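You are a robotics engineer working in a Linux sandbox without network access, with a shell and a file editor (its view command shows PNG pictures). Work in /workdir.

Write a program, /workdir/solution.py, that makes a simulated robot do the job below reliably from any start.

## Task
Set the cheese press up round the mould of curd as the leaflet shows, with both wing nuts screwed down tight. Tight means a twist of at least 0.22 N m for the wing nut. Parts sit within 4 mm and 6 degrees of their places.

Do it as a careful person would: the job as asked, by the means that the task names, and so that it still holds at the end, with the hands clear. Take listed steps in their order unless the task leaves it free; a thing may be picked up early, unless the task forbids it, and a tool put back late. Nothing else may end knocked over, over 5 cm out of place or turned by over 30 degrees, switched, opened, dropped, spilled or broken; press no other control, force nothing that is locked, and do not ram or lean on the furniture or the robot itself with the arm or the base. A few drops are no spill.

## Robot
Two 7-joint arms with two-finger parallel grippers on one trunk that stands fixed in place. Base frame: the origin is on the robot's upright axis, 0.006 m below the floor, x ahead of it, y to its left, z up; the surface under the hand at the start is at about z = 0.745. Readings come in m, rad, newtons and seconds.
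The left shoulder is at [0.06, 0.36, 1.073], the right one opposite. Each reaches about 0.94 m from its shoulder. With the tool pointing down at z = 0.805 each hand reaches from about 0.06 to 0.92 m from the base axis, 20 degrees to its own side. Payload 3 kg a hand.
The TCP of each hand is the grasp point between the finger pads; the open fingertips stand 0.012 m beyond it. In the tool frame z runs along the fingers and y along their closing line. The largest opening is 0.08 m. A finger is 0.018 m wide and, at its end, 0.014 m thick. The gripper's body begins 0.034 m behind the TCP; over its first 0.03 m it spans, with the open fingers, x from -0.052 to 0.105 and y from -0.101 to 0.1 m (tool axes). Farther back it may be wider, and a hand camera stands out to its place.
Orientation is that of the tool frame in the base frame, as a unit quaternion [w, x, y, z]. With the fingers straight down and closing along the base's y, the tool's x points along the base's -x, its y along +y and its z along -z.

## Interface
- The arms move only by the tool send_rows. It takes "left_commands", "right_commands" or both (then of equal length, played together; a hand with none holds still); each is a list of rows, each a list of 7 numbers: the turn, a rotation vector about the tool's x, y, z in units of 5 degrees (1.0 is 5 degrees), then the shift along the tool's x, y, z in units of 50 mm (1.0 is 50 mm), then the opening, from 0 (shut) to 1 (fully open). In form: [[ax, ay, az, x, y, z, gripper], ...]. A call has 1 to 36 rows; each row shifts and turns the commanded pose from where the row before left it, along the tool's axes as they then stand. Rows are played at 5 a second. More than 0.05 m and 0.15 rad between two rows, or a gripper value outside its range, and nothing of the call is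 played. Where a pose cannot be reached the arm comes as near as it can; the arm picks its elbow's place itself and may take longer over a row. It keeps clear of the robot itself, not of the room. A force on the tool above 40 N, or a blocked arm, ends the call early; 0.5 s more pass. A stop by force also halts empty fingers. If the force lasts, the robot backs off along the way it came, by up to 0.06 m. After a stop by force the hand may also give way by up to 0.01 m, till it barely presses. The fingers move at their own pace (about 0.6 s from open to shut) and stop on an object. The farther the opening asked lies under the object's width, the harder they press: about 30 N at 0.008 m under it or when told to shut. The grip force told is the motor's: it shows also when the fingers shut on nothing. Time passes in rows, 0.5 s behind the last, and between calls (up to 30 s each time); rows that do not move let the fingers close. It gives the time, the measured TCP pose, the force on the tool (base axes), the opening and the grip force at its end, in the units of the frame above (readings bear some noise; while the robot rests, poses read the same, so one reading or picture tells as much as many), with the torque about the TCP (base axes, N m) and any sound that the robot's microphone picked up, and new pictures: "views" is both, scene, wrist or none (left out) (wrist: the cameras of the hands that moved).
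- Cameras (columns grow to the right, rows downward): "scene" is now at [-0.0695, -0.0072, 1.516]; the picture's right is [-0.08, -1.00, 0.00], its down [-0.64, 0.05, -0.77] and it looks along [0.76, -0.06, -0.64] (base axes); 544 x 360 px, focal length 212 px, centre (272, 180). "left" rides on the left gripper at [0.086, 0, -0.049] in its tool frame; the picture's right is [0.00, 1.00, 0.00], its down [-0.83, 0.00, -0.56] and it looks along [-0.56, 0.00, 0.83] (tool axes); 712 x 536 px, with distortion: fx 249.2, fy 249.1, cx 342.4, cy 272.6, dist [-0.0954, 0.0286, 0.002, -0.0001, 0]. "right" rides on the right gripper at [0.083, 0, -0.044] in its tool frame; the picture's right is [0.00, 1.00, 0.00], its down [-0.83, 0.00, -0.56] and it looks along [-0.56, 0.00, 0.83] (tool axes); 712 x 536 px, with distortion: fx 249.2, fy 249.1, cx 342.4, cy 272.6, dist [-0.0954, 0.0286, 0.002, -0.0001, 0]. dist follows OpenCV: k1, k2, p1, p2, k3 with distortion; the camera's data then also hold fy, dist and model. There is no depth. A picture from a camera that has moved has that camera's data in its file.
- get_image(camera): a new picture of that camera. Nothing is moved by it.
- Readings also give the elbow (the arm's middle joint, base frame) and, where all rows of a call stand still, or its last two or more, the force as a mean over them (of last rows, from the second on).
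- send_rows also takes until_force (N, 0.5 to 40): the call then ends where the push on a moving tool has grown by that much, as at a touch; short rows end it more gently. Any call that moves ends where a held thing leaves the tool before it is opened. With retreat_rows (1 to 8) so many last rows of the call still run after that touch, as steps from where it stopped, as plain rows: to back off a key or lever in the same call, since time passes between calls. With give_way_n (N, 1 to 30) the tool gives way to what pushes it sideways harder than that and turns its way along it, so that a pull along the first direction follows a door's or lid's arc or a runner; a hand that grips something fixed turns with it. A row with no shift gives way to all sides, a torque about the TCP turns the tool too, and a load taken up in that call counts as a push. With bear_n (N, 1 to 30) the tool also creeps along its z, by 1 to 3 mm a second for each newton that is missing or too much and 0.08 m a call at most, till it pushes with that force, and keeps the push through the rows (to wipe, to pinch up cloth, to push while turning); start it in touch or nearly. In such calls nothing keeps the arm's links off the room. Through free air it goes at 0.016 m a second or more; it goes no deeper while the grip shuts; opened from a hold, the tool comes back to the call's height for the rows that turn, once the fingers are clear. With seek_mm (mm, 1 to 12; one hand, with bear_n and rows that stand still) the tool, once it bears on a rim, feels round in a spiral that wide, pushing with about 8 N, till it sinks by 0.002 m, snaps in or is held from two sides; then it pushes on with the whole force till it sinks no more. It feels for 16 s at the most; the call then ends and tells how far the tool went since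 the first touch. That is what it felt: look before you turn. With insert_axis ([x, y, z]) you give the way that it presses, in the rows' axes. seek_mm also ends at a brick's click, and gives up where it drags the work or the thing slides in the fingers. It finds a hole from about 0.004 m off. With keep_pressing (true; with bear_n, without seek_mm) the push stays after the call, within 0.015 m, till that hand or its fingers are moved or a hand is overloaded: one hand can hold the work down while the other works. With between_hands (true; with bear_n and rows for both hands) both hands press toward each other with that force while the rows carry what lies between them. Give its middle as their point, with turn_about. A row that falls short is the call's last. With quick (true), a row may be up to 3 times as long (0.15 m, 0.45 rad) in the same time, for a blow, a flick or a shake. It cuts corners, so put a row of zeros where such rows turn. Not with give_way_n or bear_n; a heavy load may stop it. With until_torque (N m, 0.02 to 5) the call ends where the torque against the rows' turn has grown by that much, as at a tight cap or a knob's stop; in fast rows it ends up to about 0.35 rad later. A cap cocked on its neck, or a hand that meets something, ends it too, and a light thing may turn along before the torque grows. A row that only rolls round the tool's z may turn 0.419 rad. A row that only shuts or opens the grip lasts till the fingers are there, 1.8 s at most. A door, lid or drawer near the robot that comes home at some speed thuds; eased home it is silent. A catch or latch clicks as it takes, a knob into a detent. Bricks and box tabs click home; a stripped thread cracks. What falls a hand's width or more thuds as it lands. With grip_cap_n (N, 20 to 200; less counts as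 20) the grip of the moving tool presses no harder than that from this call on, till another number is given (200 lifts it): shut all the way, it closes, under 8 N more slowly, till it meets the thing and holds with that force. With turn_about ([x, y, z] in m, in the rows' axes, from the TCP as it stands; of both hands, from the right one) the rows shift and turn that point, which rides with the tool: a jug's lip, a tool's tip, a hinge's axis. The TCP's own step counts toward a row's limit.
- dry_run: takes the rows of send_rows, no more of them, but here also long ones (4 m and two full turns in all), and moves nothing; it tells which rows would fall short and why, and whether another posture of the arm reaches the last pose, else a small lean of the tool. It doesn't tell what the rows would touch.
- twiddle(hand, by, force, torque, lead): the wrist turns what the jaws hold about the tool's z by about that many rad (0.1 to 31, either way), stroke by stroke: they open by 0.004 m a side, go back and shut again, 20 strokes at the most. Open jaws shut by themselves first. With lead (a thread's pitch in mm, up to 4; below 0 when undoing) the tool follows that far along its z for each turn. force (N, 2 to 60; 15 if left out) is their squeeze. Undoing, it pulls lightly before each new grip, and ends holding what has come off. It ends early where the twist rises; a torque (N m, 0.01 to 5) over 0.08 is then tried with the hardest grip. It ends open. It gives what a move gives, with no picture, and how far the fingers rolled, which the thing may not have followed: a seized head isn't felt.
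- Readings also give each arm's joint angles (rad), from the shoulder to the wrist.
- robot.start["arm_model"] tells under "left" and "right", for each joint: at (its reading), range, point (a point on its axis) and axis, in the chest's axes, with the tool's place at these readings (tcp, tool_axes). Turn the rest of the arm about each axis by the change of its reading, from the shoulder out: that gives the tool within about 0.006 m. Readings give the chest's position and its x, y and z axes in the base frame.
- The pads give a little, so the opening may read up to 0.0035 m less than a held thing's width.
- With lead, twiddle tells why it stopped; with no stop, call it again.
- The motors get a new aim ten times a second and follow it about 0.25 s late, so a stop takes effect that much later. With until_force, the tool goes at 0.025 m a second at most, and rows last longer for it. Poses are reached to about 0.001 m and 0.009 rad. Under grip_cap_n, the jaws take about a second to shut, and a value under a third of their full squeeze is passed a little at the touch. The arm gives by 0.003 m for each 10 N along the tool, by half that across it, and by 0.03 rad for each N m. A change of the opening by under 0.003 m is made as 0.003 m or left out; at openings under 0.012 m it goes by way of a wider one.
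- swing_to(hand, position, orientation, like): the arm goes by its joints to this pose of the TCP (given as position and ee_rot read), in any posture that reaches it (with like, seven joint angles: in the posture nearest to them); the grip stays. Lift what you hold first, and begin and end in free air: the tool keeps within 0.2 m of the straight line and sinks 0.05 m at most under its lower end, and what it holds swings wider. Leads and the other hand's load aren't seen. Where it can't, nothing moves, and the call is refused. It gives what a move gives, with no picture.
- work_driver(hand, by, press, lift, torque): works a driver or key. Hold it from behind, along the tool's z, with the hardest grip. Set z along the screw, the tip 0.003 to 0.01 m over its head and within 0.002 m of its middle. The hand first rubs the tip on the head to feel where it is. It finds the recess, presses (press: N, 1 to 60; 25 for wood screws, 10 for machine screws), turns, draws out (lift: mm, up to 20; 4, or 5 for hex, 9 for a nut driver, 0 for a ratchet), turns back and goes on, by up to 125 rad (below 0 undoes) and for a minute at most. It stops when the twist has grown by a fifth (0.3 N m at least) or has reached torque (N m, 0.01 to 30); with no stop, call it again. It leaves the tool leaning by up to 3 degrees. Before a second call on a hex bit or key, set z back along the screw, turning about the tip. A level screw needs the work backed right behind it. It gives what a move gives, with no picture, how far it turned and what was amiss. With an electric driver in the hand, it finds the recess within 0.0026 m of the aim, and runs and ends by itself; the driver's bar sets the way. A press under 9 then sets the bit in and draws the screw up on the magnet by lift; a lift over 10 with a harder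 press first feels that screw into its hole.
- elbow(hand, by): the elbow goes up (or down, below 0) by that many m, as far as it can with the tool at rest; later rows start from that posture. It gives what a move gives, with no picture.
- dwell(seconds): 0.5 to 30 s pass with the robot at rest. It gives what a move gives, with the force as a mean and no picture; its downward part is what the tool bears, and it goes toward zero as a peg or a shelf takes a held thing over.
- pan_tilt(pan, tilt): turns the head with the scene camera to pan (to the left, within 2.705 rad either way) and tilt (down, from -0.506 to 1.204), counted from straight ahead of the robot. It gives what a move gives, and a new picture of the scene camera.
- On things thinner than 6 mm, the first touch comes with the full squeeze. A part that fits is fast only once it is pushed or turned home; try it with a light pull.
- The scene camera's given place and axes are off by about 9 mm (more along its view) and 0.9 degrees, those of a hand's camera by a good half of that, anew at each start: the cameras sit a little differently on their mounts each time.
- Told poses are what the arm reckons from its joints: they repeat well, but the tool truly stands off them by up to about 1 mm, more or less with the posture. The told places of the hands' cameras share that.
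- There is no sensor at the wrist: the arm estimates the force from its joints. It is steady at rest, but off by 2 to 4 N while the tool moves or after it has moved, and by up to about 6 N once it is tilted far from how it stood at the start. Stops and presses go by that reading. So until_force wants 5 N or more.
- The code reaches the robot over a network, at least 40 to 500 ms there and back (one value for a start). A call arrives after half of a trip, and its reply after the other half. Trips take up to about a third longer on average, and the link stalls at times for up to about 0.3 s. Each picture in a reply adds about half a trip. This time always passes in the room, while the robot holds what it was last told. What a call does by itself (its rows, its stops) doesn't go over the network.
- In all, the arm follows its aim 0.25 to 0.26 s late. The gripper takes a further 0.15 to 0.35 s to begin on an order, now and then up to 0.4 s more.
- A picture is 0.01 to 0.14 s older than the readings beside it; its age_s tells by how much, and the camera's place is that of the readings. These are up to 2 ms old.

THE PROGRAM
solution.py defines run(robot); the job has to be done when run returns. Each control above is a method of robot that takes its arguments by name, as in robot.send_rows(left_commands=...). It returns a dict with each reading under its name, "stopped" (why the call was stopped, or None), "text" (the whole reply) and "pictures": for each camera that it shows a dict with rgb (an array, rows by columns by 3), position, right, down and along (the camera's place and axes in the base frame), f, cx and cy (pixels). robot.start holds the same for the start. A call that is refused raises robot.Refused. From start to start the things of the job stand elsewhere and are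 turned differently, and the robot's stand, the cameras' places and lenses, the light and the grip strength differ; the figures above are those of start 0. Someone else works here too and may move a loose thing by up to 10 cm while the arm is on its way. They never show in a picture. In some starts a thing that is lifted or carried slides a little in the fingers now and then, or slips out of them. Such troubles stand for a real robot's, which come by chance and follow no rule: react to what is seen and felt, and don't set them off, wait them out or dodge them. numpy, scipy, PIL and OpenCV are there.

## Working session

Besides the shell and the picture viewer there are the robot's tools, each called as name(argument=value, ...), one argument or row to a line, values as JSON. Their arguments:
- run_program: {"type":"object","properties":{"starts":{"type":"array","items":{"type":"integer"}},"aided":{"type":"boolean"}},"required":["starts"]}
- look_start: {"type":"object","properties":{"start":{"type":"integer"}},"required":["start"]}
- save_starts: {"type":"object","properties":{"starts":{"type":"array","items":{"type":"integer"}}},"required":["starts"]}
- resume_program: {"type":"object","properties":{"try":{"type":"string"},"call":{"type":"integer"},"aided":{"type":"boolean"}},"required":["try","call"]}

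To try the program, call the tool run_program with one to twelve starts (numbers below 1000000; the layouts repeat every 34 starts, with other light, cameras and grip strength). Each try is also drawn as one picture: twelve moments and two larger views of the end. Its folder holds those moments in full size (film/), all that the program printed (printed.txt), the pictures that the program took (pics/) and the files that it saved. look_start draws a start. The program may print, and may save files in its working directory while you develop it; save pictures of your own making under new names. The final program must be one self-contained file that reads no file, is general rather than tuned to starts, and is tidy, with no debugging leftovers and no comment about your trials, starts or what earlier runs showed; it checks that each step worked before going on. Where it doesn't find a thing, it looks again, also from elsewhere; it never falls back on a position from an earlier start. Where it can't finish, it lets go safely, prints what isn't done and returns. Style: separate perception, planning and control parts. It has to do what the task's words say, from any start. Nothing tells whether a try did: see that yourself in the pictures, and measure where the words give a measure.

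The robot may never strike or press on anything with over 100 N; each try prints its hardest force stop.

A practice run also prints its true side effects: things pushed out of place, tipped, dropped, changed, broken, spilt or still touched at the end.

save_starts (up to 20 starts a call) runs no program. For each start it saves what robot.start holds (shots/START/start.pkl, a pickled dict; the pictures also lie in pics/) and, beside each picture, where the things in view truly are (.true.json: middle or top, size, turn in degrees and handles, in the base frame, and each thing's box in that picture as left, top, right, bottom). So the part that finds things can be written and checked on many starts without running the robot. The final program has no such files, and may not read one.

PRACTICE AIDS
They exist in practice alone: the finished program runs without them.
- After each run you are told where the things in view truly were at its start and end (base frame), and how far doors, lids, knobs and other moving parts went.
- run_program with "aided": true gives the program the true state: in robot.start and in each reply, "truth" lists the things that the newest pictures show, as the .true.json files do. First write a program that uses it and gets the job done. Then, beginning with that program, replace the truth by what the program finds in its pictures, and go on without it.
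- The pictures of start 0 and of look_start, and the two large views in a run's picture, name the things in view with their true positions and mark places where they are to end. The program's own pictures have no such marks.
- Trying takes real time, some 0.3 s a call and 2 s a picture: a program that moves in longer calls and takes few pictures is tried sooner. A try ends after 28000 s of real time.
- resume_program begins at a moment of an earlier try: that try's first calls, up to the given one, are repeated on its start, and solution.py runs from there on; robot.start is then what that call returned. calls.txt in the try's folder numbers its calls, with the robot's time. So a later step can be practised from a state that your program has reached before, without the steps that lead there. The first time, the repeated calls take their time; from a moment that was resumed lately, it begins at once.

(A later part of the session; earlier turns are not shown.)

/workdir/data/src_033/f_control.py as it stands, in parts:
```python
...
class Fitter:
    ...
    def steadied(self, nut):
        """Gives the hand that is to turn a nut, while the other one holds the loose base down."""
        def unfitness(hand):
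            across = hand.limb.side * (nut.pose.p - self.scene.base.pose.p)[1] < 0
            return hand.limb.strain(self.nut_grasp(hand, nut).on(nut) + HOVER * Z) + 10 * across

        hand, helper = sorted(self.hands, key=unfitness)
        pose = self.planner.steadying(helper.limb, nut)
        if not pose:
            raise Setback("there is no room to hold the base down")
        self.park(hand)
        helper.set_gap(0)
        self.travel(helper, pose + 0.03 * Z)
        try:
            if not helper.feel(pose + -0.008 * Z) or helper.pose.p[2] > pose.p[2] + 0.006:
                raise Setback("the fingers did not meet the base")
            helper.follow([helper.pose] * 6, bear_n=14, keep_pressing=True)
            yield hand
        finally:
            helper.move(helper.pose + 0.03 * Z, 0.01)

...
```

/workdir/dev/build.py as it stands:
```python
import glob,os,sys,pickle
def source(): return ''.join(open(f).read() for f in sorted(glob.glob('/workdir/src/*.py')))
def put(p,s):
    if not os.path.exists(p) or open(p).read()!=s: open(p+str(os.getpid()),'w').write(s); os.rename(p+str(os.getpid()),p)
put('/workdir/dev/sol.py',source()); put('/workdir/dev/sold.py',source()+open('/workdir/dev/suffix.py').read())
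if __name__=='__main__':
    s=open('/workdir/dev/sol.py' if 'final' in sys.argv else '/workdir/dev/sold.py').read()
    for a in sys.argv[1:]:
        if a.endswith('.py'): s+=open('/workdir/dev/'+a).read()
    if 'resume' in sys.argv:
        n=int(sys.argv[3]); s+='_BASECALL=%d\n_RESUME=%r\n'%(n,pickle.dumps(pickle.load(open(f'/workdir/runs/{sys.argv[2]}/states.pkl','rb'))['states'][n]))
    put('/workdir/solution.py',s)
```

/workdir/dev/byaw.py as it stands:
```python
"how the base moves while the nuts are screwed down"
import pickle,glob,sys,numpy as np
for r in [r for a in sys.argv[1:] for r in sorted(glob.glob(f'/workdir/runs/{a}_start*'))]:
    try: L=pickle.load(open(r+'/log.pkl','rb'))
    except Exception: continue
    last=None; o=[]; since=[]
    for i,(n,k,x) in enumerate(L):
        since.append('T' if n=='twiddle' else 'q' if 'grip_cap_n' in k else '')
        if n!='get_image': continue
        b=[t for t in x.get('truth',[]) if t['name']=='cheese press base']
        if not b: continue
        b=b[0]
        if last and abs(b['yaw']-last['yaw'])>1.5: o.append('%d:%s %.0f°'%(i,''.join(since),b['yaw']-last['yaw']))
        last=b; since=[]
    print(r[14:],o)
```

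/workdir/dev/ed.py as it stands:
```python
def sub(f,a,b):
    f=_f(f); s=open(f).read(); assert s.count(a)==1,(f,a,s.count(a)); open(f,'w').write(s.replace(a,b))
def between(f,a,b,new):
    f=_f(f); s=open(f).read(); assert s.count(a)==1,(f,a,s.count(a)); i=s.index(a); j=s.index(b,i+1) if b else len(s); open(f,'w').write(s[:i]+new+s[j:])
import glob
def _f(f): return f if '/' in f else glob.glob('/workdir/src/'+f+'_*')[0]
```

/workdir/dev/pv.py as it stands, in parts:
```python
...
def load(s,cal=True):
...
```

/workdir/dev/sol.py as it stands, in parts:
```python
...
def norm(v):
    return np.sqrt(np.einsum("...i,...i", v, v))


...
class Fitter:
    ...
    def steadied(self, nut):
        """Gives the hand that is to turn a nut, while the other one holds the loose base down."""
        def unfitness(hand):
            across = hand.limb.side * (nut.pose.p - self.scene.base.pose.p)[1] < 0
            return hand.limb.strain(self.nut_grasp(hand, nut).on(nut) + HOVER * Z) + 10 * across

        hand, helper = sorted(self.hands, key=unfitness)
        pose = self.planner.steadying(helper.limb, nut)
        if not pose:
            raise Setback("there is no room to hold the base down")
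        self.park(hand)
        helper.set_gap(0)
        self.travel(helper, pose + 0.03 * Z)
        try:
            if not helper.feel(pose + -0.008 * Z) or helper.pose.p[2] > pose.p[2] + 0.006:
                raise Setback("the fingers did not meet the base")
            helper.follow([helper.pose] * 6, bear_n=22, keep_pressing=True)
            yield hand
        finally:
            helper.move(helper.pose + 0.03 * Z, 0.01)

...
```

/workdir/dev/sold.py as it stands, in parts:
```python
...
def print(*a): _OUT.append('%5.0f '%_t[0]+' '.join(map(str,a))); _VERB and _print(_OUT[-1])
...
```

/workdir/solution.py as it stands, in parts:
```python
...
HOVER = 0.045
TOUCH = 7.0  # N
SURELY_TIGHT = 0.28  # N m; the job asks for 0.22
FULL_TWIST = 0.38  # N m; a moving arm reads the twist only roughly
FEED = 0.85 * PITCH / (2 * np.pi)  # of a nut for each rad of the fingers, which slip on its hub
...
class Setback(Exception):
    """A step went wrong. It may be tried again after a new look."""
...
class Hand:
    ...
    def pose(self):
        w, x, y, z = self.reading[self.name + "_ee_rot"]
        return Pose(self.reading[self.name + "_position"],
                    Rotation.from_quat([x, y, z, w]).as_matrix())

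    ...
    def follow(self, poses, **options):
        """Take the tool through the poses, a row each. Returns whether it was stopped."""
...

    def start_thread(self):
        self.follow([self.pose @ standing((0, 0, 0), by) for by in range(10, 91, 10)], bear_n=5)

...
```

```bash
cd /workdir/dev; python byaw.py 034; python offs.py 034; for r in 1001 1003; do echo "== $r"; sed -n '/== tighten/,/== install gauge/p' ../runs/034_start$r/log.txt | grep -v "measure wing\|homed\|shut" | sed 's/TRUEERR/T/' | cut -c1-260; done
```

```text
034_start1001 ['563:T -8°', '588:T -9°']
034_start1003 ['548:T -2°', '636:T -3°', '661:T -7°']
034_start1010 ['950:T -5°', '996:T -2°']
034_start1011 ['526:T -3°']
034_start1001 [0.00.][0.01.][0.00.] | [-1.0 1.][-1.0 0.][-1.0 0.] | [0.0-1.][0.00.][-1.0 0.] | [-1.0 0.][-2.0 0.][-1.0 0.] 1.0 tilt 0
034_start1003 [0.00.][0.00.][-1.0 1.] | [-2.0 1.][-2.0 1.][-1.0 1.] | [-1.0 1.][-1.0 0.][-1.0 1.] | [0.01.][-1.0 1.][-1.0 1.] 1.4 tilt 0
034_start1010 [-1.0 1.][-1.0 1.][-1.0 0.] | [-3.0-1.][-2.0-1.][-2.0-1.] | [-2.0-1.][-2.0-1.][-2.0-1.] | [-3.0 0.][-3.0 0.][-3.0-1.] 3.2 tilt 0
034_start1011 [-1.0 1.][-1.0 1.][-1.0 1.] | [-2.0 2.][-2.0 2.][-1.0 2.] | [-1.0 1.][-1.0 2.][0.02.] | [0.02.][0.01.][0.01.] 2.2 tilt 0
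held mean [-0.5  0.5 -2.   0.8 -1.   0.  -1.   0.8] sd [0.5 0.5 0.7 1.1 0.7 1.  1.2 0.8] max [1.4 3.2 2.2 3. ]
released mean [-0.5  0.8 -1.8  0.5 -1.   0.3 -1.5  0.5] sd [0.5 0.4 0.4 1.1 0.7 1.1 1.1 0.5] max [1.4 2.8 2.2 3. ]
end mean [-0.8  0.5 -1.3  0.5 -1.   0.5 -1.3  0.3] sd [0.4 0.5 0.4 1.1 0.7 1.1 1.1 0.8] max [1.4 2.2 2.2 3.2]
rel end [-0.5  0.   0.3  0.  -0.3 -0.3] [1.4 1.  1. ]
== 1001
  622 == tighten wing nut 0.088 call 388
  622  screw_down (679.2 130.3 969.9) False
  638   touch (0.7 -0.7 8.2) [3.3, 1.5, 5.4]
  656   screw 3.0 left at 238.3 [('top', np.float64(212.0), -90.0, 0), ('win', np.float64(238.0), -89.0, 0), ('win', np.float64(238.0), -89.0, 0)]
  726    # twiddle ['fingers rolled: 16.755', 'strokes: 6']
  730   measure press base [108] (-0.4 -0.1 0.0) -0.4° ev 1.13  T (-0.4 -0.1 1.0) yaw 0.1 tilt 0
  743   screw 3.0 left at 235.1 [('top', np.float64(212.0), -90.0, 0), ('win', np.float64(238.0), -89.0, 0), ('win', np.float64(235.0), 120.0, 0)]
  803    # twiddle ['fingers rolled: 15.708', 'strokes: 6']
  806   measure press base [111] (0.0 0.0 0.0) 0.1° ev 1.11  T (-0.4 -0.1 1.0) yaw 0.2 tilt 0
  820   screw 1.3 left at 232.8 [('top', np.float64(212.0), -90.0, 0), ('win', np.float64(238.0), -89.0, 0), ('win', np.float64(232.0), 121.0, 0)]
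  854    # twiddle ['fingers rolled: 7.522', 'strokes: 4']
  856   measure press base [114] (-0.4 0.4 0.0) 0.1° ev 1.08  T (-0.8 0.3 1.0) yaw 0.3 tilt 0
  858  screw_down (678.2 -45.3 969.9) True
  879   touch (0.1 -0.5 8.4) [-1.0, -1.5, 1.0]
  887    # send_rows ['stops so far: 1, the hardest at 40 N', 'stopped in row 14 (left hand): the force on the tool passed its limit at 40 N (the readings are from after the stop); the commanded pose is now the measured one']
  888    # send_rows ['stops so far: 1, the hardest at 40 N']
  888 Looking again: the right arm was stopped in row 14 (left hand): the force on the tool passed its limit at 40 N (the readings are from after the stop); the commanded pose is now the measured one.
  889    # send_rows ['stops so far: 1, the hardest at 40 N']
  891    # send_rows ['stops so far: 1, the hardest at 40 N']
  892    # send_rows ['stops so far: 1, the hardest at 40 N']
  895    # send_rows ['stops so far: 1, the hardest at 40 N']
  901    # send_rows ['stops so far: 1, the hardest at 40 N']
  903    # send_rows ['stops so far: 1, the hardest at 40 N']
  905    # send_rows ['stops so far: 1, the hardest at 40 N']
  907    # send_rows ['stops so far: 1, the hardest at 40 N']
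  912    # send_rows ['stops so far: 1, the hardest at 40 N']
  916    # send_rows ['stops so far: 1, the hardest at 40 N']
  918    # send_rows ['stops so far: 1, the hardest at 40 N']
  922    # send_rows ['stops so far: 1, the hardest at 40 N']
  923    # send_rows ['stops so far: 1, the hardest at 40 N']
  925    # send_rows ['stops so far: 1, the hardest at 40 N']
  927    # send_rows ['stops so far: 1, the hardest at 40 N']
  931    # send_rows ['stops so far: 1, the hardest at 40 N']
  934    # send_rows ['stops so far: 1, the hardest at 40 N']
  936    # send_rows ['stops so far: 1, the hardest at 40 N']
  936   relocate wing nut [115, 124] True (0.6 0.2 0.0) -1° tilt 0  T (-0.2 -0.4 0.9) yaw -0.4 tilt 0
  969    # send_rows ['stops so far: 1, the hardest at 40 N']
  970    # send_rows ['stops so far: 1, the hardest at 40 N']
  971    # send_rows ['stops so far: 1, the hardest at 40 N']
  971   relocate wing nut [115, 127] True (0.1 0.6 0.0) 0° tilt 0  T (-0.1 0.1 0.9) yaw -0.0 tilt 0
  971 == tighten wing nut 0.088 call 481
  971  screw_down (676.9 131.2 962.5) False
 1003    # send_rows ['stops so far: 1, the hardest at 40 N']
 1005    # send_rows ['stops so far: 1, the hardest at 40 N']
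 1009    # send_rows ['stops so far: 1, the hardest at 40 N']
 1011    # send_rows ['stops so far: 1, the hardest at 40 N']
 1014    # send_rows ['stops so far: 1, the hardest at 40 N']
 1014   touch (0.8 0.0 8.3) [1.1, 0.8, 7.3]
 1015    # send_rows ['stops so far: 1, the hardest at 40 N']
 1017    # send_rows ['stops so far: 1, the hardest at 40 N']
 1020    # send_rows ['stops so far: 1, the hardest at 40 N']
 1022    # send_rows ['stops so far: 1, the hardest at 40 N']
 1025    # send_rows ['stops so far: 1, the hardest at 40 N']
 1026    # send_rows ['stops so far: 1, the hardest at 40 N']
 1027    # send_rows ['stops so far: 1, the hardest at 40 N']
 1028    # send_rows ['stops so far: 1, the hardest at 40 N']
 1028   screw 0.3 left at 231.8 [('top', np.float64(212.0), -90.0, 0), ('win', np.float64(238.0), -89.0, 0), ('win', np.float64(232.0), -131.0, 0)]
 1036    # twiddle ['stops so far: 1, the hardest at 40 N', 'fingers rolled: 1.745', 'strokes: 2']
 1037    # send_rows ['stops so far: 1, the hardest at 40 N']
 1038    # send_rows ['stops so far: 1, the hardest at 40 N']
 1038   measure press base [130] (-0.6 0.1 0.0) -0.4° ev 1.00  T (-1.6 0.1 1.0) yaw 0.0 tilt 0
 1040    # send_rows ['stops so far: 1, the hardest at 40 N']
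 1040  screw_down (677.7 -44.7 969.9) True
 1045    # send_rows ['stops so far: 1, the hardest at 40 N']
 1048    # send_rows ['stops so far: 1, the hardest at 40 N']
 1050    # send_rows ['stops so far: 1, the hardest at 40 N']
 1056    # send_rows ['stops so far: 1, the hardest at 40 N']
 1058    # send_rows ['stops so far: 1, the hardest at 40 N']
 1060    # send_rows ['stops so far: 1, the hardest at 40 N']
 1060   touch (0.5 0.1 8.3) [-0.9, -1.1, -0.3]
 1062    # send_rows ['stops so far: 1, the hardest at 40 N']
 1065    # send_rows ['stops so far: 2, the hardest at 40 N', 'stopped in row 2 (left hand): the force on the tool passed its limit at 40 N (the readings are from after the stop); the commanded pose is now the measured one']
 1069    # send_rows ['stops so far: 2, the hardest at 40 N']
 1072    # send_rows ['stops so far: 2, the hardest at 40 N']
 1075    # send_rows ['stops so far: 2, the hardest at 40 N']
 1076    # send_rows ['stops so far: 2, the hardest at 40 N']
 1076    # send_rows ['stops so far: 2, the hardest at 40 N']
 1078    # send_rows ['stops so far: 2, the hardest at 40 N']
 1080    # send_rows ['stops so far: 2, the hardest at 40 N']
 1080   screw 3.0 right at 238.2 [('top', np.float64(212.0), -90.0, 0), ('win', np.float64(238.0), -89.0, 0), ('win', np.float64(231.0), 129.0, 0)]
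 1139    # twiddle ['stops so far: 2, the hardest at 40 N', 'fingers rolled: 13.963', 'strokes: 5']
 1140    # send_rows ['stops so far: 2, the hardest at 40 N']
 1141    # send_rows ['stops so far: 2, the hardest at 40 N']
 1142    # send_rows ['stops so far: 2, the hardest at 40 N']
 1142   measure press base [133] (0.5 -1.3 0.0) 0.4° ev 0.93  T (-0.1 -1.2 1.0) yaw 0.4 tilt 0
 1144    # send_rows ['stops so far: 2, the hardest at 40 N']
 1149    # send_rows ['stops so far: 2, the hardest at 40 N']
 1151    # send_rows ['stops so far: 2, the hardest at 40 N']
 1154    # send_rows ['stops so far: 2, the hardest at 40 N']
 1154    # send_rows ['stops so far: 2, the hardest at 40 N']
 1156    # send_rows ['stops so far: 2, the hardest at 40 N']
 1157    # send_rows ['stops so far: 2, the hardest at 40 N']
 1157   screw 3.0 right at 235.7 [('top', np.float64(212.0), -90.0, 0), ('win', np.float64(235.0), -79.0, 0), ('win', np.float64(231.0), 128.0, 0)]
 1216    # twiddle ['stops so far: 2, the hardest at 40 N', 'fingers rolled: 15.708', 'strokes: 6']
 1217    # send_rows ['stops so far: 2, the hardest at 40 N']
 1218    # send_rows ['stops so far: 2, the hardest at 40 N']
 1220    # send_rows ['stops so far: 2, the hardest at 40 N']
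 1220   measure press base [136] (0.6 0.1 0.0) -0.2° ev 0.88  T (0.6 -1.1 1.0) yaw 0.2 tilt 0
 1221    # send_rows ['stops so far: 2, the hardest at 40 N']
 1226    # send_rows ['stops so far: 2, the hardest at 40 N']
 1228    # send_rows ['stops so far: 2, the hardest at 40 N']
 1230    # send_rows ['stops so far: 2, the hardest at 40 N']
 1232    # send_rows ['stops so far: 2, the hardest at 40 N']
 1233    # send_rows ['stops so far: 2, the hardest at 40 N']
 1234    # send_rows ['stops so far: 2, the hardest at 40 N']
 1234   screw 3.0 right at 233.1 [('top', np.float64(212.0), -90.0, 0), ('win', np.float64(233.0), -92.0, 0), ('win', np.float64(231.0), 128.0, 0)]
 1293    # twiddle ['stops so far: 2, the hardest at 40 N', 'fingers rolled: 15.533', 'strokes: 6']
 1294    # send_rows ['stops so far: 2, the hardest at 40 N']
 1295    # send_rows ['stops so far: 2, the hardest at 40 N']
 1297    # send_rows ['stops so far: 2, the hardest at 40 N']
 1297   measure press base [139] (-0.5 -0.2 0.0) -0.4° ev 0.93  T (0.0 -0.4 1.0) yaw -0.2 tilt 0
 1298    # send_rows ['stops so far: 2, the hardest at 40 N']
 1303    # send_rows ['stops so far: 2, the hardest at 40 N']
 1304    # send_rows ['stops so far: 2, the hardest at 40 N']
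 1307    # send_rows ['stops so far: 2, the hardest at 40 N']
 1308    # send_rows ['stops so far: 2, the hardest at 40 N']
 1309    # send_rows ['stops so far: 2, the hardest at 40 N']
 1311    # send_rows ['stops so far: 2, the hardest at 40 N']
 1311   screw 3.0 right at 230.7 [('top', np.float64(211.0), -90.0, 0), ('win', np.float64(230.0), -83.0, 0), ('win', np.float64(231.0), 128.0, 0)]
 1366    # twiddle ['stops so far: 2, the hardest at 40 N', 'fingers rolled: 7.051', 'strokes: 6', 'stopped: the twist at the wrist rose to the torque asked for']
 1366    # send_rows ['stops so far: 2, the hardest at 40 N']
 1368    # send_rows ['stops so far: 2, the hardest at 40 N']
 1370    # send_rows ['stops so far: 2, the hardest at 40 N']
 1371    # send_rows ['stops so far: 2, the hardest at 40 N']
 1371   squeeze 0.52
 1373    # send_rows ['stops so far: 2, the hardest at 40 N']
 1373   measure press base [143] (8.6 -1.6 0.0) -8.0° ev 0.89  T (-0.3 -1.0 1.0) yaw -0.2 tilt 0
 1374    # send_rows ['stops so far: 2, the hardest at 40 N']
 1374  screw_down (699.4 127.0 962.5) True
 1380    # send_rows ['stops so far: 2, the hardest at 40 N']
 1382    # send_rows ['stops so far: 2, the hardest at 40 N']
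 1385    # send_rows ['stops so far: 2, the hardest at 40 N']
 1390    # send_rows ['stops so far: 2, the hardest at 40 N']
 1391    # send_rows ['stops so far: 2, the hardest at 40 N']
 1394    # send_rows ['stops so far: 2, the hardest at 40 N']
 1394   touch (0.2 -0.4 8.3) [1.8, 1.7, 4.9]
 1395    # send_rows ['stops so far: 3, the hardest at 40 N', 'stopped in row 3 (right hand): the force on the tool passed its limit at 40 N (the readings are from after the stop); the commanded pose is now the measured one']
 1396    # send_rows ['stops so far: 3, the hardest at 40 N']
 1400    # send_rows ['stops so far: 3, the hardest at 40 N']
 1402    # send_rows ['stops so far: 3, the hardest at 40 N']
 1404    # send_rows ['stops so far: 3, the hardest at 40 N']
 1405    # send_rows ['stops so far: 3, the hardest at 40 N']
 1406    # send_rows ['stops so far: 3, the hardest at 40 N']
 1408    # send_rows ['stops so far: 3, the hardest at 40 N']
 1408   screw 3.0 left at 231.4 [('top', np.float64(211.0), -98.0, 1), ('win', np.float64(230.0), 52.0, 0), ('win', np.float64(231.0), 120.0, 0)]
 1464    # twiddle ['stops so far: 3, the hardest at 40 N', 'fingers rolled: 6.231', 'strokes: 7', 'stopped: the twist at the wrist rose to the torque asked for']
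 1465    # send_rows ['stops so far: 3, the hardest at 40 N']
 1470    # send_rows ['stops so far: 3, the hardest at 40 N']
 1472    # send_rows ['stops so far: 3, the hardest at 40 N']
 1473    # send_rows ['stops so far: 3, the hardest at 40 N']
 1473   squeeze 0.52
 1474    # send_rows ['stops so far: 3, the hardest at 40 N']
 1474   measure press base [147] (-13.5 1.6 0.0) -8.9° ev 0.77  T (-0.8 0.6 1.0) yaw -0.1 tilt 0
 1476    # send_rows ['stops so far: 3, the hardest at 40 N']
 1476 == install gauge pin 0 call 594
== 1003
  713 == tighten wing nut 0.088 call 436
  713  screw_down (695.3 29.4 979.1) False
  729   touch (-0.7 1.0 8.5) [2.0, 0.8, 1.0]
  749   screw 3.0 left at 237.8 [('top', np.float64(211.8), -104.0, 0), ('win', np.float64(237.8), -104.0, 0), ('win', np.float64(237.8), -105.0, 0)]
  818    # twiddle ['fingers rolled: 16.406', 'strokes: 6']
  822   measure press base [122] (-0.3 0.4 0.0) -0.2° ev 1.15  T (0.3 0.6 0.2) yaw -0.3 tilt 0
  838   screw 3.0 left at 235.4 [('top', np.float64(212.8), -104.0, 0), ('win', np.float64(238.8), -104.0, 0), ('win', np.float64(235.8), 125.0, 0)]
  898    # twiddle ['fingers rolled: 15.708', 'strokes: 6']
  902   measure press base [125] (-0.0 -0.1 0.0) -0.1° ev 1.11  T (0.2 0.5 0.2) yaw -0.3 tilt 0
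  916   screw 1.5 left at 233.0 [('top', np.float64(212.8), -104.0, 0), ('win', np.float64(238.8), -104.0, 0), ('win', np.float64(232.8), 124.0, 0)]
  951    # twiddle ['fingers rolled: 9.023', 'strokes: 4']
  954   measure press base [128] (-0.2 0.4 0.0) 0.3° ev 1.11  T (0.0 0.9 0.2) yaw -0.1 tilt 0
  956  screw_down (651.2 -140.8 979.2) True
  976   touch (-0.3 0.4 8.0) [-1.5, 1.2, 2.0]
  994   screw 3.0 right at 238.6 [('top', np.float64(212.8), -104.0, 0), ('win', np.float64(237.8), -104.0, 0), ('win', np.float64(231.8), 147.0, 0)]
 1065    # twiddle ['fingers rolled: 16.93', 'strokes: 6']
 1068   measure press base [131] (0.6 -1.0 0.0) 0.1° ev 1.04  T (0.7 -0.0 0.2) yaw 0.0 tilt 0
 1083   screw 3.0 right at 235.7 [('top', np.float64(212.8), -104.0, 0), ('win', np.float64(234.8), 96.0, 0), ('win', np.float64(231.8), 147.0, 0)]
 1150    # twiddle ['fingers rolled: 16.581', 'strokes: 5']
 1153   measure press base [134] (-0.5 -0.4 0.0) 0.0° ev 0.97  T (0.1 0.6 0.2) yaw 0.1 tilt 0
 1170   screw 3.0 right at 233.1 [('top', np.float64(212.8), -104.0, 0), ('win', np.float64(232.8), 130.0, 0), ('win', np.float64(231.8), 147.0, 0)]
 1239    # twiddle ['fingers rolled: 12.915', 'strokes: 8']
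 1242   measure press base [137] (-0.1 0.0 0.0) -0.3° ev 1.02  T (0.0 0.6 0.2) yaw -0.2 tilt 0
 1256   screw 3.0 right at 230.9 [('top', np.float64(210.8), -104.0, 1), ('win', np.float64(229.8), 65.0, 0), ('win', np.float64(231.8), 147.0, 0)]
 1270    # twiddle ['fingers rolled: 1.117', 'strokes: 3', 'stopped: the twist at the wrist rose to the torque asked for']
 1276   squeeze 0.45
 1278   measure press base [141] (0.1 -3.6 0.0) -1.8° ev 0.97  T (0.2 0.0 0.2) yaw -0.0 tilt 0
 1279  screw_down (697.0 24.7 971.7) True
 1298   touch (-0.3 0.6 8.7) [1.1, -1.0, -2.2]
 1303    # send_rows ['stops so far: 1, the hardest at 40 N', 'stopped in row 4 (right hand): the force on the tool passed its limit at 40 N (the readings are from after the stop); the commanded pose is now the measured one']
 1304    # send_rows ['stops so far: 1, the hardest at 40 N']
 1304 Looking again: the left arm was stopped in row 4 (right hand): the force on the tool passed its limit at 40 N (the readings are from after the stop); the commanded pose is now the measured one.
 1306    # send_rows ['stops so far: 1, the hardest at 40 N']
 1307    # send_rows ['stops so far: 1, the hardest at 40 N']
 1309    # send_rows ['stops so far: 1, the hardest at 40 N']
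 1314    # send_rows ['stops so far: 1, the hardest at 40 N']
 1316    # send_rows ['stops so far: 1, the hardest at 40 N']
 1317    # send_rows ['stops so far: 1, the hardest at 40 N']
 1319    # send_rows ['stops so far: 1, the hardest at 40 N']
 1324    # send_rows ['stops so far: 1, the hardest at 40 N']
 1327    # send_rows ['stops so far: 1, the hardest at 40 N']
 1329    # send_rows ['stops so far: 1, the hardest at 40 N']
 1333    # send_rows ['stops so far: 1, the hardest at 40 N']
 1336    # send_rows ['stops so far: 1, the hardest at 40 N']
 1338    # send_rows ['stops so far: 1, the hardest at 40 N']
 1340    # send_rows ['stops so far: 1, the hardest at 40 N']
 1344    # send_rows ['stops so far: 1, the hardest at 40 N']
 1348    # send_rows ['stops so far: 1, the hardest at 40 N']
 1350    # send_rows ['stops so far: 1, the hardest at 40 N']
 1350   relocate press base [142, 151] True (0.1 1.1 0.0) 0° tilt 0  T (-0.8 1.2 0.2) yaw 0.1 tilt 0
 1350   relocate wing nut [142, 151] True (0.7 -0.6 0.1) -0° tilt 0  T (-0.4 0.4 -0.2) yaw -0.3 tilt 0
 1385    # send_rows ['stops so far: 1, the hardest at 40 N']
 1389    # send_rows ['stops so far: 1, the hardest at 40 N']
 1390    # send_rows ['stops so far: 1, the hardest at 40 N']
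 1392    # send_rows ['stops so far: 1, the hardest at 40 N']
 1392   relocate wing nut [142, 154] True (0.2 -0.2 0.0) 0° tilt 0  T (-0.6 0.3 -0.2) yaw -0.3 tilt 0
 1392 == tighten wing nut 0.088 call 598
 1392  screw_down (697.4 25.3 971.8) False
 1426    # send_rows ['stops so far: 1, the hardest at 40 N']
 1429    # send_rows ['stops so far: 1, the hardest at 40 N']
 1434    # send_rows ['stops so far: 1, the hardest at 40 N']
 1437    # send_rows ['stops so far: 1, the hardest at 40 N']
 1437   touch (0.2 -0.7 8.7) [1.0, -0.4, 0.4]
 1438    # send_rows ['stops so far: 1, the hardest at 40 N']
 1441    # send_rows ['stops so far: 1, the hardest at 40 N']
 1445    # send_rows ['stops so far: 1, the hardest at 40 N']
 1448    # send_rows ['stops so far: 1, the hardest at 40 N']
 1452    # send_rows ['stops so far: 1, the hardest at 40 N']
 1453    # send_rows ['stops so far: 1, the hardest at 40 N']
 1454    # send_rows ['stops so far: 1, the hardest at 40 N']
 1455    # send_rows ['stops so far: 1, the hardest at 40 N']
 1455   screw 0.2 left at 231.7 [('top', np.float64(210.8), -106.0, 1), ('win', np.float64(229.8), 35.0, 0), ('win', np.float64(231.8), 145.0, 0)]
 1461    # twiddle ['stops so far: 1, the hardest at 40 N', 'fingers rolled: 0.942', 'strokes: 1']
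 1462    # send_rows ['stops so far: 1, the hardest at 40 N']
 1464    # send_rows ['stops so far: 1, the hardest at 40 N']
 1464   measure press base [157] (0.5 -0.0 0.0) -0.1° ev 0.95  T (-0.8 1.3 0.2) yaw -0.0 tilt 0
 1466    # send_rows ['stops so far: 1, the hardest at 40 N']
 1466  screw_down (649.3 -143.8 970.9) True
 1471    # send_rows ['stops so far: 1, the hardest at 40 N']
 1473    # send_rows ['stops so far: 1, the hardest at 40 N']
 1475    # send_rows ['stops so far: 1, the hardest at 40 N']
 1478    # send_rows ['stops so far: 1, the hardest at 40 N']
 1481    # send_rows ['stops so far: 1, the hardest at 40 N']
 1483    # send_rows ['stops so far: 1, the hardest at 40 N']
 1483   touch (0.5 0.2 8.3) [0.2, 1.1, 1.3]
 1485    # send_rows ['stops so far: 1, the hardest at 40 N']
 1487    # send_rows ['stops so far: 1, the hardest at 40 N']
 1491    # send_rows ['stops so far: 1, the hardest at 40 N']
 1493    # send_rows ['stops so far: 1, the hardest at 40 N']
 1496    # send_rows ['stops so far: 1, the hardest at 40 N']
 1497    # send_rows ['stops so far: 1, the hardest at 40 N']
 1498    # send_rows ['stops so far: 1, the hardest at 40 N']
 1499    # send_rows ['stops so far: 1, the hardest at 40 N']
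 1499   screw 3.0 right at 230.3 [('top', np.float64(210.8), -106.0, 0), ('win', np.float64(229.8), 35.0, 0), ('win', np.float64(231.8), 91.0, 0)]
 1558    # twiddle ['stops so far: 1, the hardest at 40 N', 'fingers rolled: 3.735', 'strokes: 7', 'stopped: the twist at the wrist rose to the torque asked for']
 1559    # send_rows ['stops so far: 1, the hardest at 40 N']
 1565    # send_rows ['stops so far: 1, the hardest at 40 N']
 1568    # send_rows ['stops so far: 1, the hardest at 40 N']
 1569    # send_rows ['stops so far: 1, the hardest at 40 N']
 1569   squeeze 0.62
 1570    # send_rows ['stops so far: 1, the hardest at 40 N']
 1570   measure press base [161] (-1.0 -6.2 0.0) -2.5° ev 0.94  T (-0.8 0.1 0.2) yaw 0.4 tilt 0
 1572    # send_rows ['stops so far: 1, the hardest at 40 N']
 1572  screw_down (701.1 17.5 971.7) True
 1577    # send_rows ['stops so far: 1, the hardest at 40 N']
 1579    # send_rows ['stops so far: 1, the hardest at 40 N']
 1584    # send_rows ['stops so far: 1, the hardest at 40 N']
 1585    # send_rows ['stops so far: 1, the hardest at 40 N']
 1588    # send_rows ['stops so far: 1, the hardest at 40 N']
 1591    # send_rows ['stops so far: 1, the hardest at 40 N']
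 1591   touch (0.0 -0.5 8.6) [1.3, -0.6, -1.0]
 1593    # send_rows ['stops so far: 1, the hardest at 40 N']
 1594    # send_rows ['stops so far: 1, the hardest at 40 N']
 1599    # send_rows ['stops so far: 1, the hardest at 40 N']
 1602    # send_rows ['stops so far: 1, the hardest at 40 N']
 1606    # send_rows ['stops so far: 1, the hardest at 40 N']
 1607    # send_rows ['stops so far: 1, the hardest at 40 N']
 1608    # send_rows ['stops so far: 1, the hardest at 40 N']
 1609    # send_rows ['stops so far: 1, the hardest at 40 N']
 1609   screw 3.0 left at 231.9 [('top', np.float64(210.8), -109.0, 0), ('win', np.float64(229.8), 32.0, 0), ('win', np.float64(231.8), 88.0, 0)]
 1668    # twiddle ['stops so far: 1, the hardest at 40 N', 'fingers rolled: 7.121', 'strokes: 7']
 1670    # send_rows ['stops so far: 1, the hardest at 40 N']
 1675    # send_rows ['stops so far: 1, the hardest at 40 N']
 1677    # send_rows ['stops so far: 1, the hardest at 40 N']
 1678    # send_rows ['stops so far: 1, the hardest at 40 N']
 1678   squeeze 0.45
 1680    # send_rows ['stops so far: 1, the hardest at 40 N']
 1680   measure press base [165] (-11.6 2.3 0.0) -7.1° ev 0.75  T (-1.3 1.3 0.2) yaw 0.3 tilt 0
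 1682    # send_rows ['stops so far: 1, the hardest at 40 N']
 1682 == install gauge pin 0 call 667
```

```bash
cd /workdir/dev; sed -n '/== tighten/,/== install gauge/p' ../runs/034_start1010/log.txt | grep "twiddle\|Looking\|squeeze\|screw_down\|touch\|send_rows" | cut -c1-300 | head -60; grep -c "entered False" ../runs/034_start*/log.txt
```

```text
  728  screw_down (685.1 14.5 970.9) False
  744   touch (-0.1 -0.2 8.8) [2.7, -1.2, 0.8]
  750    # send_rows ['stops so far: 1, the hardest at 42 N', 'stopped in row 6 (right hand): the force on the tool passed its limit at 42 N (the readings are from after the stop); the commanded pose is now the measured one']
  752    # send_rows ['stops so far: 1, the hardest at 42 N']
  752 Looking again: the left arm was stopped in row 6 (right hand): the force on the tool passed its limit at 42 N (the readings are from after the stop); the commanded pose is now the measured one.
  753    # send_rows ['stops so far: 1, the hardest at 42 N']
  754    # send_rows ['stops so far: 1, the hardest at 42 N']
  756    # send_rows ['stops so far: 1, the hardest at 42 N']
  762    # send_rows ['stops so far: 1, the hardest at 42 N']
  763    # send_rows ['stops so far: 1, the hardest at 42 N']
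  765    # send_rows ['stops so far: 1, the hardest at 42 N']
  768    # send_rows ['stops so far: 1, the hardest at 42 N']
  772    # send_rows ['stops so far: 1, the hardest at 42 N']
  776    # send_rows ['stops so far: 1, the hardest at 42 N']
  778    # send_rows ['stops so far: 1, the hardest at 42 N']
  783    # send_rows ['stops so far: 1, the hardest at 42 N']
  785    # send_rows ['stops so far: 1, the hardest at 42 N']
  787    # send_rows ['stops so far: 1, the hardest at 42 N']
  789    # send_rows ['stops so far: 1, the hardest at 42 N']
  794    # send_rows ['stops so far: 1, the hardest at 42 N']
  797    # send_rows ['stops so far: 1, the hardest at 42 N']
  800    # send_rows ['stops so far: 1, the hardest at 42 N']
  834    # send_rows ['stops so far: 1, the hardest at 42 N']
  838    # send_rows ['stops so far: 1, the hardest at 42 N']
  840    # send_rows ['stops so far: 1, the hardest at 42 N']
  842    # send_rows ['stops so far: 1, the hardest at 42 N']
  842  screw_down (684.3 14.9 970.9) False
  877    # send_rows ['stops so far: 1, the hardest at 42 N']
  879    # send_rows ['stops so far: 1, the hardest at 42 N']
  884    # send_rows ['stops so far: 1, the hardest at 42 N']
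  887    # send_rows ['stops so far: 1, the hardest at 42 N']
  887   touch (0.2 -0.6 8.8) [1.5, -0.2, 2.5]
  889    # send_rows ['stops so far: 1, the hardest at 42 N']
  891    # send_rows ['stops so far: 1, the hardest at 42 N']
  894    # send_rows ['stops so far: 2, the hardest at 42 N', 'stopped in row 10 (right hand): the force on the tool passed its limit at 40 N (the readings are from after the stop); the commanded pose is now the measured one']
  895    # send_rows ['stops so far: 2, the hardest at 42 N']
  895 Looking again: the left arm was stopped in row 10 (right hand): the force on the tool passed its limit at 40 N (the readings are from after the stop); the commanded pose is now the measured one.
  896    # send_rows ['stops so far: 2, the hardest at 42 N']
  898    # send_rows ['stops so far: 2, the hardest at 42 N']
  899    # send_rows ['stops so far: 2, the hardest at 42 N']
  904    # send_rows ['stops so far: 2, the hardest at 42 N']
  907    # send_rows ['stops so far: 2, the hardest at 42 N']
  908    # send_rows ['stops so far: 2, the hardest at 42 N']
  911    # send_rows ['stops so far: 2, the hardest at 42 N']
  915    # send_rows ['stops so far: 2, the hardest at 42 N']
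  919    # send_rows ['stops so far: 2, the hardest at 42 N']
  921    # send_rows ['stops so far: 2, the hardest at 42 N']
  926    # send_rows ['stops so far: 2, the hardest at 42 N']
  928    # send_rows ['stops so far: 2, the hardest at 42 N']
  930    # send_rows ['stops so far: 2, the hardest at 42 N']
  932    # send_rows ['stops so far: 2, the hardest at 42 N']
  937    # send_rows ['stops so far: 2, the hardest at 42 N']
  940    # send_rows ['stops so far: 2, the hardest at 42 N']
  943    # send_rows ['stops so far: 2, the hardest at 42 N']
  977    # send_rows ['stops so far: 2, the hardest at 42 N']
  981    # send_rows ['stops so far: 2, the hardest at 42 N']
  982    # send_rows ['stops so far: 2, the hardest at 42 N']
  984    # send_rows ['stops so far: 2, the hardest at 42 N']
  984  screw_down (684.3 14.8 970.9) False
 1019    # send_rows ['stops so far: 2, the hardest at 42 N']
../runs/034_start1001/log.txt:0
../runs/034_start1003/log.txt:0
../runs/034_start1010/log.txt:1
../runs/034_start1011/log.txt:2
```

```bash
cd /workdir/dev; python - <<'E'
from ed import *
sub('f','bear_n=22, keep_pressing','bear_n=14, keep_pressing')
E
diff -r ../src ../data/src_033; for r in 1010 1011; do grep "== install\|entered False" ../runs/034_start$r/log.txt | grep -B1 "entered False" | cut -c1-120; done
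cat > helpf.py <<'E'
"force on the steadying hand, and how far it creeps"
import pickle,glob,sys,numpy as np
from scipy.spatial.transform import Rotation as Ro
for r in [r for a in sys.argv[1:] for r in sorted(glob.glob(f'/workdir/runs/{a}_start*'))]:
    try: L=pickle.load(open(r+'/log.pkl','rb'))
    except Exception: continue
    h=None; o=[]
    for n,k,x in L:
        if k.get('keep_pressing'):
            h='left' if 'left_commands' in k else 'right'; F=[]; P=[]; w,a,b,c=x[h+'_ee_rot']; lean=np.degrees(np.arccos(-Ro.from_quat([a,b,c,w]).as_matrix()[2,2]))
        elif h and h+'_commands' in k:
            F=np.array(F); P=np.array(P); o.append('%s%d° max%2d z%2d..%2d creep%2d'%(h[0],lean,np.linalg.norm(F,axis=1).max(),F[:,2].min(),F[:,2].max(),1000*np.linalg.norm(P-P[0],axis=1).max())); h=None
        if h and h+'_wrist_force' in x: F.append(x[h+'_wrist_force']); P.append(x[h+'_position'])
    print(r[14:],' | '.join(o[-3:]))
E
python helpf.py 026 031 034
```

```text
diff -r ../src/f_control.py ../data/src_033/f_control.py
366,369c366,367
<         if step.guide not in PLAY:  # aim a little towards the middle, so that offsets don't add up
<             pose = self.measure(self.scene.all(step.guide)[0], views, 0.005, ABOUT_LEVEL)
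<             inwards = flat(self.scene.base.pose.p - pose.p)
<             return pose + min(norm(inwards), 0.0008) * unit(inwards)
---
>         if step.guide not in PLAY:
>             return self.measure(self.scene.all(step.guide)[0], views, 0.005, ABOUT_LEVEL)
  574 == install steel washer -0.088 call 307
  609   entered False (-0.1 0.5 -1.1) lean 0.5
  708 == install wing nut 0.088 call 382
  741   entered False (0.7 0.3 -1.1) lean 0.2
 1437 == install gauge pin 0 call 557
 1483   entered False (0.8 -0.1 -1.3) lean 0.1
026_start0 r50° max22 z18..22 creep 1 | l39° max15 z 8..13 creep 3 | r49° max23 z18..23 creep 3
026_start1 r60° max32 z20..32 creep11 | l60° max29 z17..29 creep 8 | r60° max29 z18..29 creep 8
026_start12 r50° max26 z21..26 creep 3 | l50° max20 z17..20 creep 2 | r50° max24 z18..24 creep 3
026_start2 r60° max29 z23..29 creep 5 | l50° max23 z20..23 creep 1 | r60° max30 z18..30 creep 9
026_start21 r60° max29 z21..29 creep 5 | l50° max26 z20..26 creep 3 | r60° max27 z20..27 creep 5
026_start23 r60° max29 z19..29 creep 7 | l50° max24 z20..24 creep 1 | r60° max28 z18..28 creep 6
026_start32 r50° max23 z18..23 creep 3 | l50° max25 z18..25 creep 3 | r50° max23 z17..23 creep 3
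026_start33 r30° max17 z11..15 creep 0 | l49° max16 z 9..13 creep 1 | r50° max21 z18..20 creep 1
026_start6 r60° max28 z21..27 creep 3 | l49° max15 z10..12 creep 1 | r60° max28 z24..27 creep 2
026_start7 r60° max31 z21..31 creep 6 | l50° max18 z12..16 creep 2 | r60° max25 z20..25 creep 6
026_start8 r50° max24 z17..24 creep 2 | l50° max20 z 8..14 creep 1 | r50° max22 z18..22 creep 2
026_start9 r60° max27 z12..27 creep11 | l50° max23 z18..23 creep 2 | r60° max22 z16..21 creep 5
031_start384 
031_start391 r60° max30 z18..30 creep 6 | l49° max17 z11..16 creep 4 | r50° max23 z18..23 creep 2
031_start428 r60° max28 z13..28 creep 8 | l30° max16 z14..16 creep 2 | r60° max27 z14..27 creep 8
031_start430 r60° max36 z20..35 creep10 | l39° max19 z 9..14 creep 1 | r50° max25 z21..24 creep 0
031_start432 r60° max29 z18..29 creep 6 | l50° max24 z17..24 creep 3 | r60° max27 z17..27 creep 8
031_start433 r50° max24 z20..24 creep 1 | l49° max18 z10..14 creep 4 | r60° max29 z18..29 creep 8
031_start434 r60° max31 z20..31 creep10 | l60° max29 z17..29 creep 8 | r60° max29 z18..29 creep11
031_start435 r39° max14 z 9..12 creep 2 | l50° max26 z20..26 creep 2 | r49° max18 z 9..15 creep 6
031_start436 r49° max17 z13..14 creep 1 | l30° max16 z13..16 creep 2 | r49° max18 z12..16 creep 1
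031_start437 r39° max15 z 9..12 creep 0 | l60° max28 z17..28 creep 5 | r39° max13 z 8..11 creep 1
031_start438 r50° max22 z15..22 creep 2 | l49° max16 z10..14 creep 2 | r60° max25 z17..25 creep 7
031_start439 r50° max21 z17..21 creep 1 | l60° max31 z18..31 creep10 | r50° max22 z16..22 creep 2
034_start1001 r50° max33 z30..33 creep 1 | l60° max28 z 2..28 creep 9 | r50° max 7 z 4.. 6 creep 1
034_start1003 r60° max38 z24..38 creep 7 | l49° max24 z16..21 creep 6 | r60° max36 z 2..36 creep 7
034_start1010 r60° max28 z 5..28 creep10 | l50° max34 z25..34 creep 3 | r50° max35 z27..35 creep 3
034_start1011 r60° max38 z22..38 creep10 | l49° max26 z16..24 creep 8 | r60° max35 z23..35 creep 8
```

```bash
cd /workdir/dev; grep -l insert_axis ../runs/*/solution.py | head -3; python - <<'E'
from ed import *
sub('f','''            helper.follow([helper.pose] * 6, bear_n=14, keep_pressing=True)
''','''            helper.bear_down()
''')
sub('f','''    def start_thread(self):''','''    def bear_down(self):
        """Press straight down, and go on pressing till this hand is next moved."""
        if self.follow([self.pose] * 6, bear_n=STEADYING, insert_axis=(-self.pose.R[2]).tolist(),
                       keep_pressing=True):
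            raise Setback(f"the {self.name} arm was {self.reading['stopped']}")

    def start_thread(self):''')
sub('f','''TOUCH = 7.0  # N
''','''TOUCH = 7.0  # N
STEADYING = 24.0  # N, with which the base is held down
''')
E
python lint.py long; python build.py resume 034_start1001 388
```

```text
(no output)
```

resume_program(
  try="034_start1001",
  call=388,
  aided=true,
)

```text
start 1001: the program ran to its end; ended at 1408 s after 180 calls; force stops 0; side effects: none; picture: runs/035_start1001/film.png
truly, at the start (base frame, m): cheese press base middle [0.679, 0.043, 0.853], turned -90.0 degrees; whey tray middle [0.589, 0.26, 0.742], turned -77.0 degrees; cheese mould middle [0.755, 0.289, 0.77], turned -48.0 degrees; follower disc middle [0.789, 0.436, 0.746], turned -85.0 degrees; pusher block middle [0.574, 0.436, 0.76], turned -95.0 degrees; pressure bar middle [0.834, 0.052, 0.739], turned -76.0 degrees; gauge pin middle [0.778, -0.317, 0.779], turned -90.0 degrees; press spring middle [0.778, -0.177, 0.758], turned -90.0 degrees; press spring middle [0.778, -0.247, 0.758], turned -90.0 degrees; top bar middle [0.871, -0.189, 0.738], turned -78.0 degrees; steel washer middle [0.708, -0.177, 0.75], turned -90.0 degrees; steel washer middle [0.708, -0.247, 0.75], turned -90.0 degrees; wing nut middle [0.643, -0.177, 0.749], turned -90.0 degrees; wing nut middle [0.643, -0.247, 0.749], turned -90.0 degrees; fittings board middle [0.713, -0.242, 0.747], turned -90.0 degrees
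truly, at the end (base frame, m): cheese press base middle [0.671, 0.044, 0.853], turned -95.0 degrees; whey tray middle [0.671, 0.044, 0.773], turned -97.0 degrees; cheese mould middle [0.67, 0.044, 0.805], turned -69.0 degrees; follower disc middle [0.67, 0.044, 0.83], turned -105.0 degrees; pusher block middle [0.669, 0.044, 0.854], turned -130.0 degrees; pressure bar middle [0.671, 0.044, 0.893], turned -95.0 degrees; gauge pin middle [0.672, 0.044, 0.943], turned -50.0 degrees; press spring middle [0.662, -0.043, 0.921], turned -79.0 degrees; press spring middle [0.678, 0.132, 0.923], turned 10.0 degrees; top bar middle [0.671, 0.044, 0.95], turned -95.0 degrees; steel washer middle [0.664, -0.044, 0.959], turned -80.0 degrees; steel washer middle [0.679, 0.131, 0.96], turned -34.0 degrees; wing nut middle [0.664, -0.044, 0.971], turned -130.0 degrees; wing nut middle [0.678, 0.132, 0.973], turned -123.0 degrees; fittings board middle [0.713, -0.242, 0.747], turned -90.0 degrees
```

```bash
cd /workdir/dev; python helpf.py 035; python byaw.py 035; grep "Looking\|twiddle\|squeeze\|# send\|measure press" ../runs/035_start1001/log.txt | cut -c1-200 | head -40; python - <<'E'
import pickle,numpy as np
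L=pickle.load(open('/workdir/runs/035_start1001/log.pkl','rb')); h=None
for n,k,x in L:
    if k.get('keep_pressing'): h='left' if 'left_commands' in k else 'right'; c=0; p0=np.array(x[h+'_position'])
    if h and (n=='twiddle' or c<3) and h+'_position' in x: print(h,n,x['time_s'],x[h+'_wrist_force'],(1000*(x[h+'_position']-p0)).round(1), x['left_ft_torque' if h=='right' else 'right_ft_torque']); c+=1
E
```

```text
035_start1001 r50° max25 z21..25 creep 0 | l60° max24 z22..24 creep 0 | r50° max25 z22..25 creep 0
035_start1001 ['143:T -5°']
  725    # twiddle ['fingers rolled: 16.755', 'strokes: 6']
  729   measure press base [2] (-0.8 -0.1 0.0) -0.3° ev 1.15  TRUEERR (0.2 -0.1 1.0) yaw 0.2 tilt 0
  803    # twiddle ['fingers rolled: 15.708', 'strokes: 6']
  807   measure press base [5] (-0.5 0.9 0.0) 0.4° ev 1.12  TRUEERR (-0.3 -0.2 1.0) yaw -0.4 tilt 0
  919    # twiddle ['fingers rolled: 17.104', 'strokes: 6']
  923   measure press base [8] (0.4 -0.7 0.0) 0.4° ev 0.96  TRUEERR (0.1 -0.9 1.0) yaw 0.0 tilt 0
  998    # twiddle ['fingers rolled: 15.882', 'strokes: 6']
 1001   measure press base [11] (-0.1 0.3 0.0) -0.2° ev 0.91  TRUEERR (0.0 -0.6 1.0) yaw -0.2 tilt 0
 1075    # twiddle ['fingers rolled: 15.708', 'strokes: 6']
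 1078   measure press base [14] (-0.1 -0.1 0.0) -0.2° ev 0.95  TRUEERR (-0.1 -0.7 1.0) yaw -0.4 tilt 0
 1168    # twiddle ['fingers rolled: 7.575', 'strokes: 9', 'stopped: the twist at the wrist rose to the torque asked for']
 1179   squeeze 0.70
 1181   measure press base [18] (-0.7 -0.6 0.0) -0.4° ev 0.89  TRUEERR (0.2 -0.2 1.0) yaw 0.2 tilt 0
 1262    # twiddle ['fingers rolled: 7.243', 'strokes: 5', 'stopped: it turns too hard, or the strokes slip, at about 0.30 N m']
 1271   squeeze 0.13
 1274   squeeze 0.06
 1276   measure press base [22] (-1.5 0.5 0.0) -0.4° ev 0.84  TRUEERR (-1.3 0.3 1.0) yaw -0.1 tilt 0
 1350    # twiddle ['fingers rolled: 5.812', 'strokes: 8', 'stopped: the twist at the wrist rose to the torque asked for']
 1355   squeeze 0.46
 1356   measure press base [26] (-6.1 0.4 0.0) -4.7° ev 0.79  TRUEERR (-1.4 -0.3 1.0) yaw 0.1 tilt 0
 1391   measure press base [30, 31] (1.2 0.2 0.0) 0.2° ev 1.34  TRUEERR (-0.2 -0.1 1.0) yaw 0.4 tilt 0
right send_rows 639.8 [1.5, 1.4, 24.0] [0. 0. 0.] [0.01, 0.07, -0.14]
right send_rows 641.1 [1.6, 1.4, 24.1] [0. 0. 0.] [-0.01, 0.08, -0.13]
right send_rows 644.9 [3.0, 0.0, 22.6] [-0.1  0.2  0. ] [-0.39, -0.09, -0.17]
right twiddle 725.3 [1.1, 1.6, 24.3] [ 0.5 -0.5 -0.1] [0.08, 0.1, -0.21]
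right twiddle 803.1 [2.4, -0.2, 24.6] [-0.1 -0.3  0.1] [-0.02, -0.2, -0.22]
left send_rows 834.5 [-1.0, -1.7, 23.9] [0. 0. 0.] [-0.27, 0.31, -0.13]
left send_rows 835.9 [-1.1, -1.6, 24.1] [0. 0. 0.] [-0.12, 0.33, -0.12]
left send_rows 839.5 [-1.0, -1.4, 24.8] [-0.1 -0.4  0. ] [-0.27, 0.01, 0.16]
left twiddle 919.3 [-0.6, -0.4, 23.2] [ 0.1 -0.3  0. ] [-0.2, 0.32, 0.07]
left twiddle 997.7 [-1.0, -2.0, 24.2] [ 0.1 -0.3  0. ] [-0.12, 0.17, 0.15]
left twiddle 1074.6 [0.0, -1.9, 24.0] [ 0.1 -0.1  0. ] [-0.04, 0.14, -0.1]
left twiddle 1168.3 [-1.5, -1.9, 23.7] [ 0.3 -0.2  0. ] [-0.19, 0.32, -0.11]
right send_rows 1202.7 [1.7, 0.5, 24.5] [0. 0. 0.] [-0.14, -0.01, -0.06]
right send_rows 1204.1 [1.7, 0.5, 24.5] [0. 0. 0.] [-0.14, -0.07, -0.05]
right send_rows 1207.7 [2.3, 0.8, 24.6] [0. 0. 0.] [-0.31, 0.05, -0.07]
right twiddle 1262.2 [1.5, 0.1, 23.9] [0.2 0.1 0. ] [-0.07, 0.12, -0.19]
right twiddle 1349.9 [0.9, 1.3, 24.6] [ 0.3 -0.1  0. ] [0.03, 0.09, -0.13]
```

```bash
cd /workdir/dev && cp -r ../src ../data/src_036 && python lint.py long; python build.py final && cd .. && wc -l solution.py && grep -c "pickle\|truth\|imwrite" solution.py; python -c "import solution"
```

```text
2363 solution.py
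0
```

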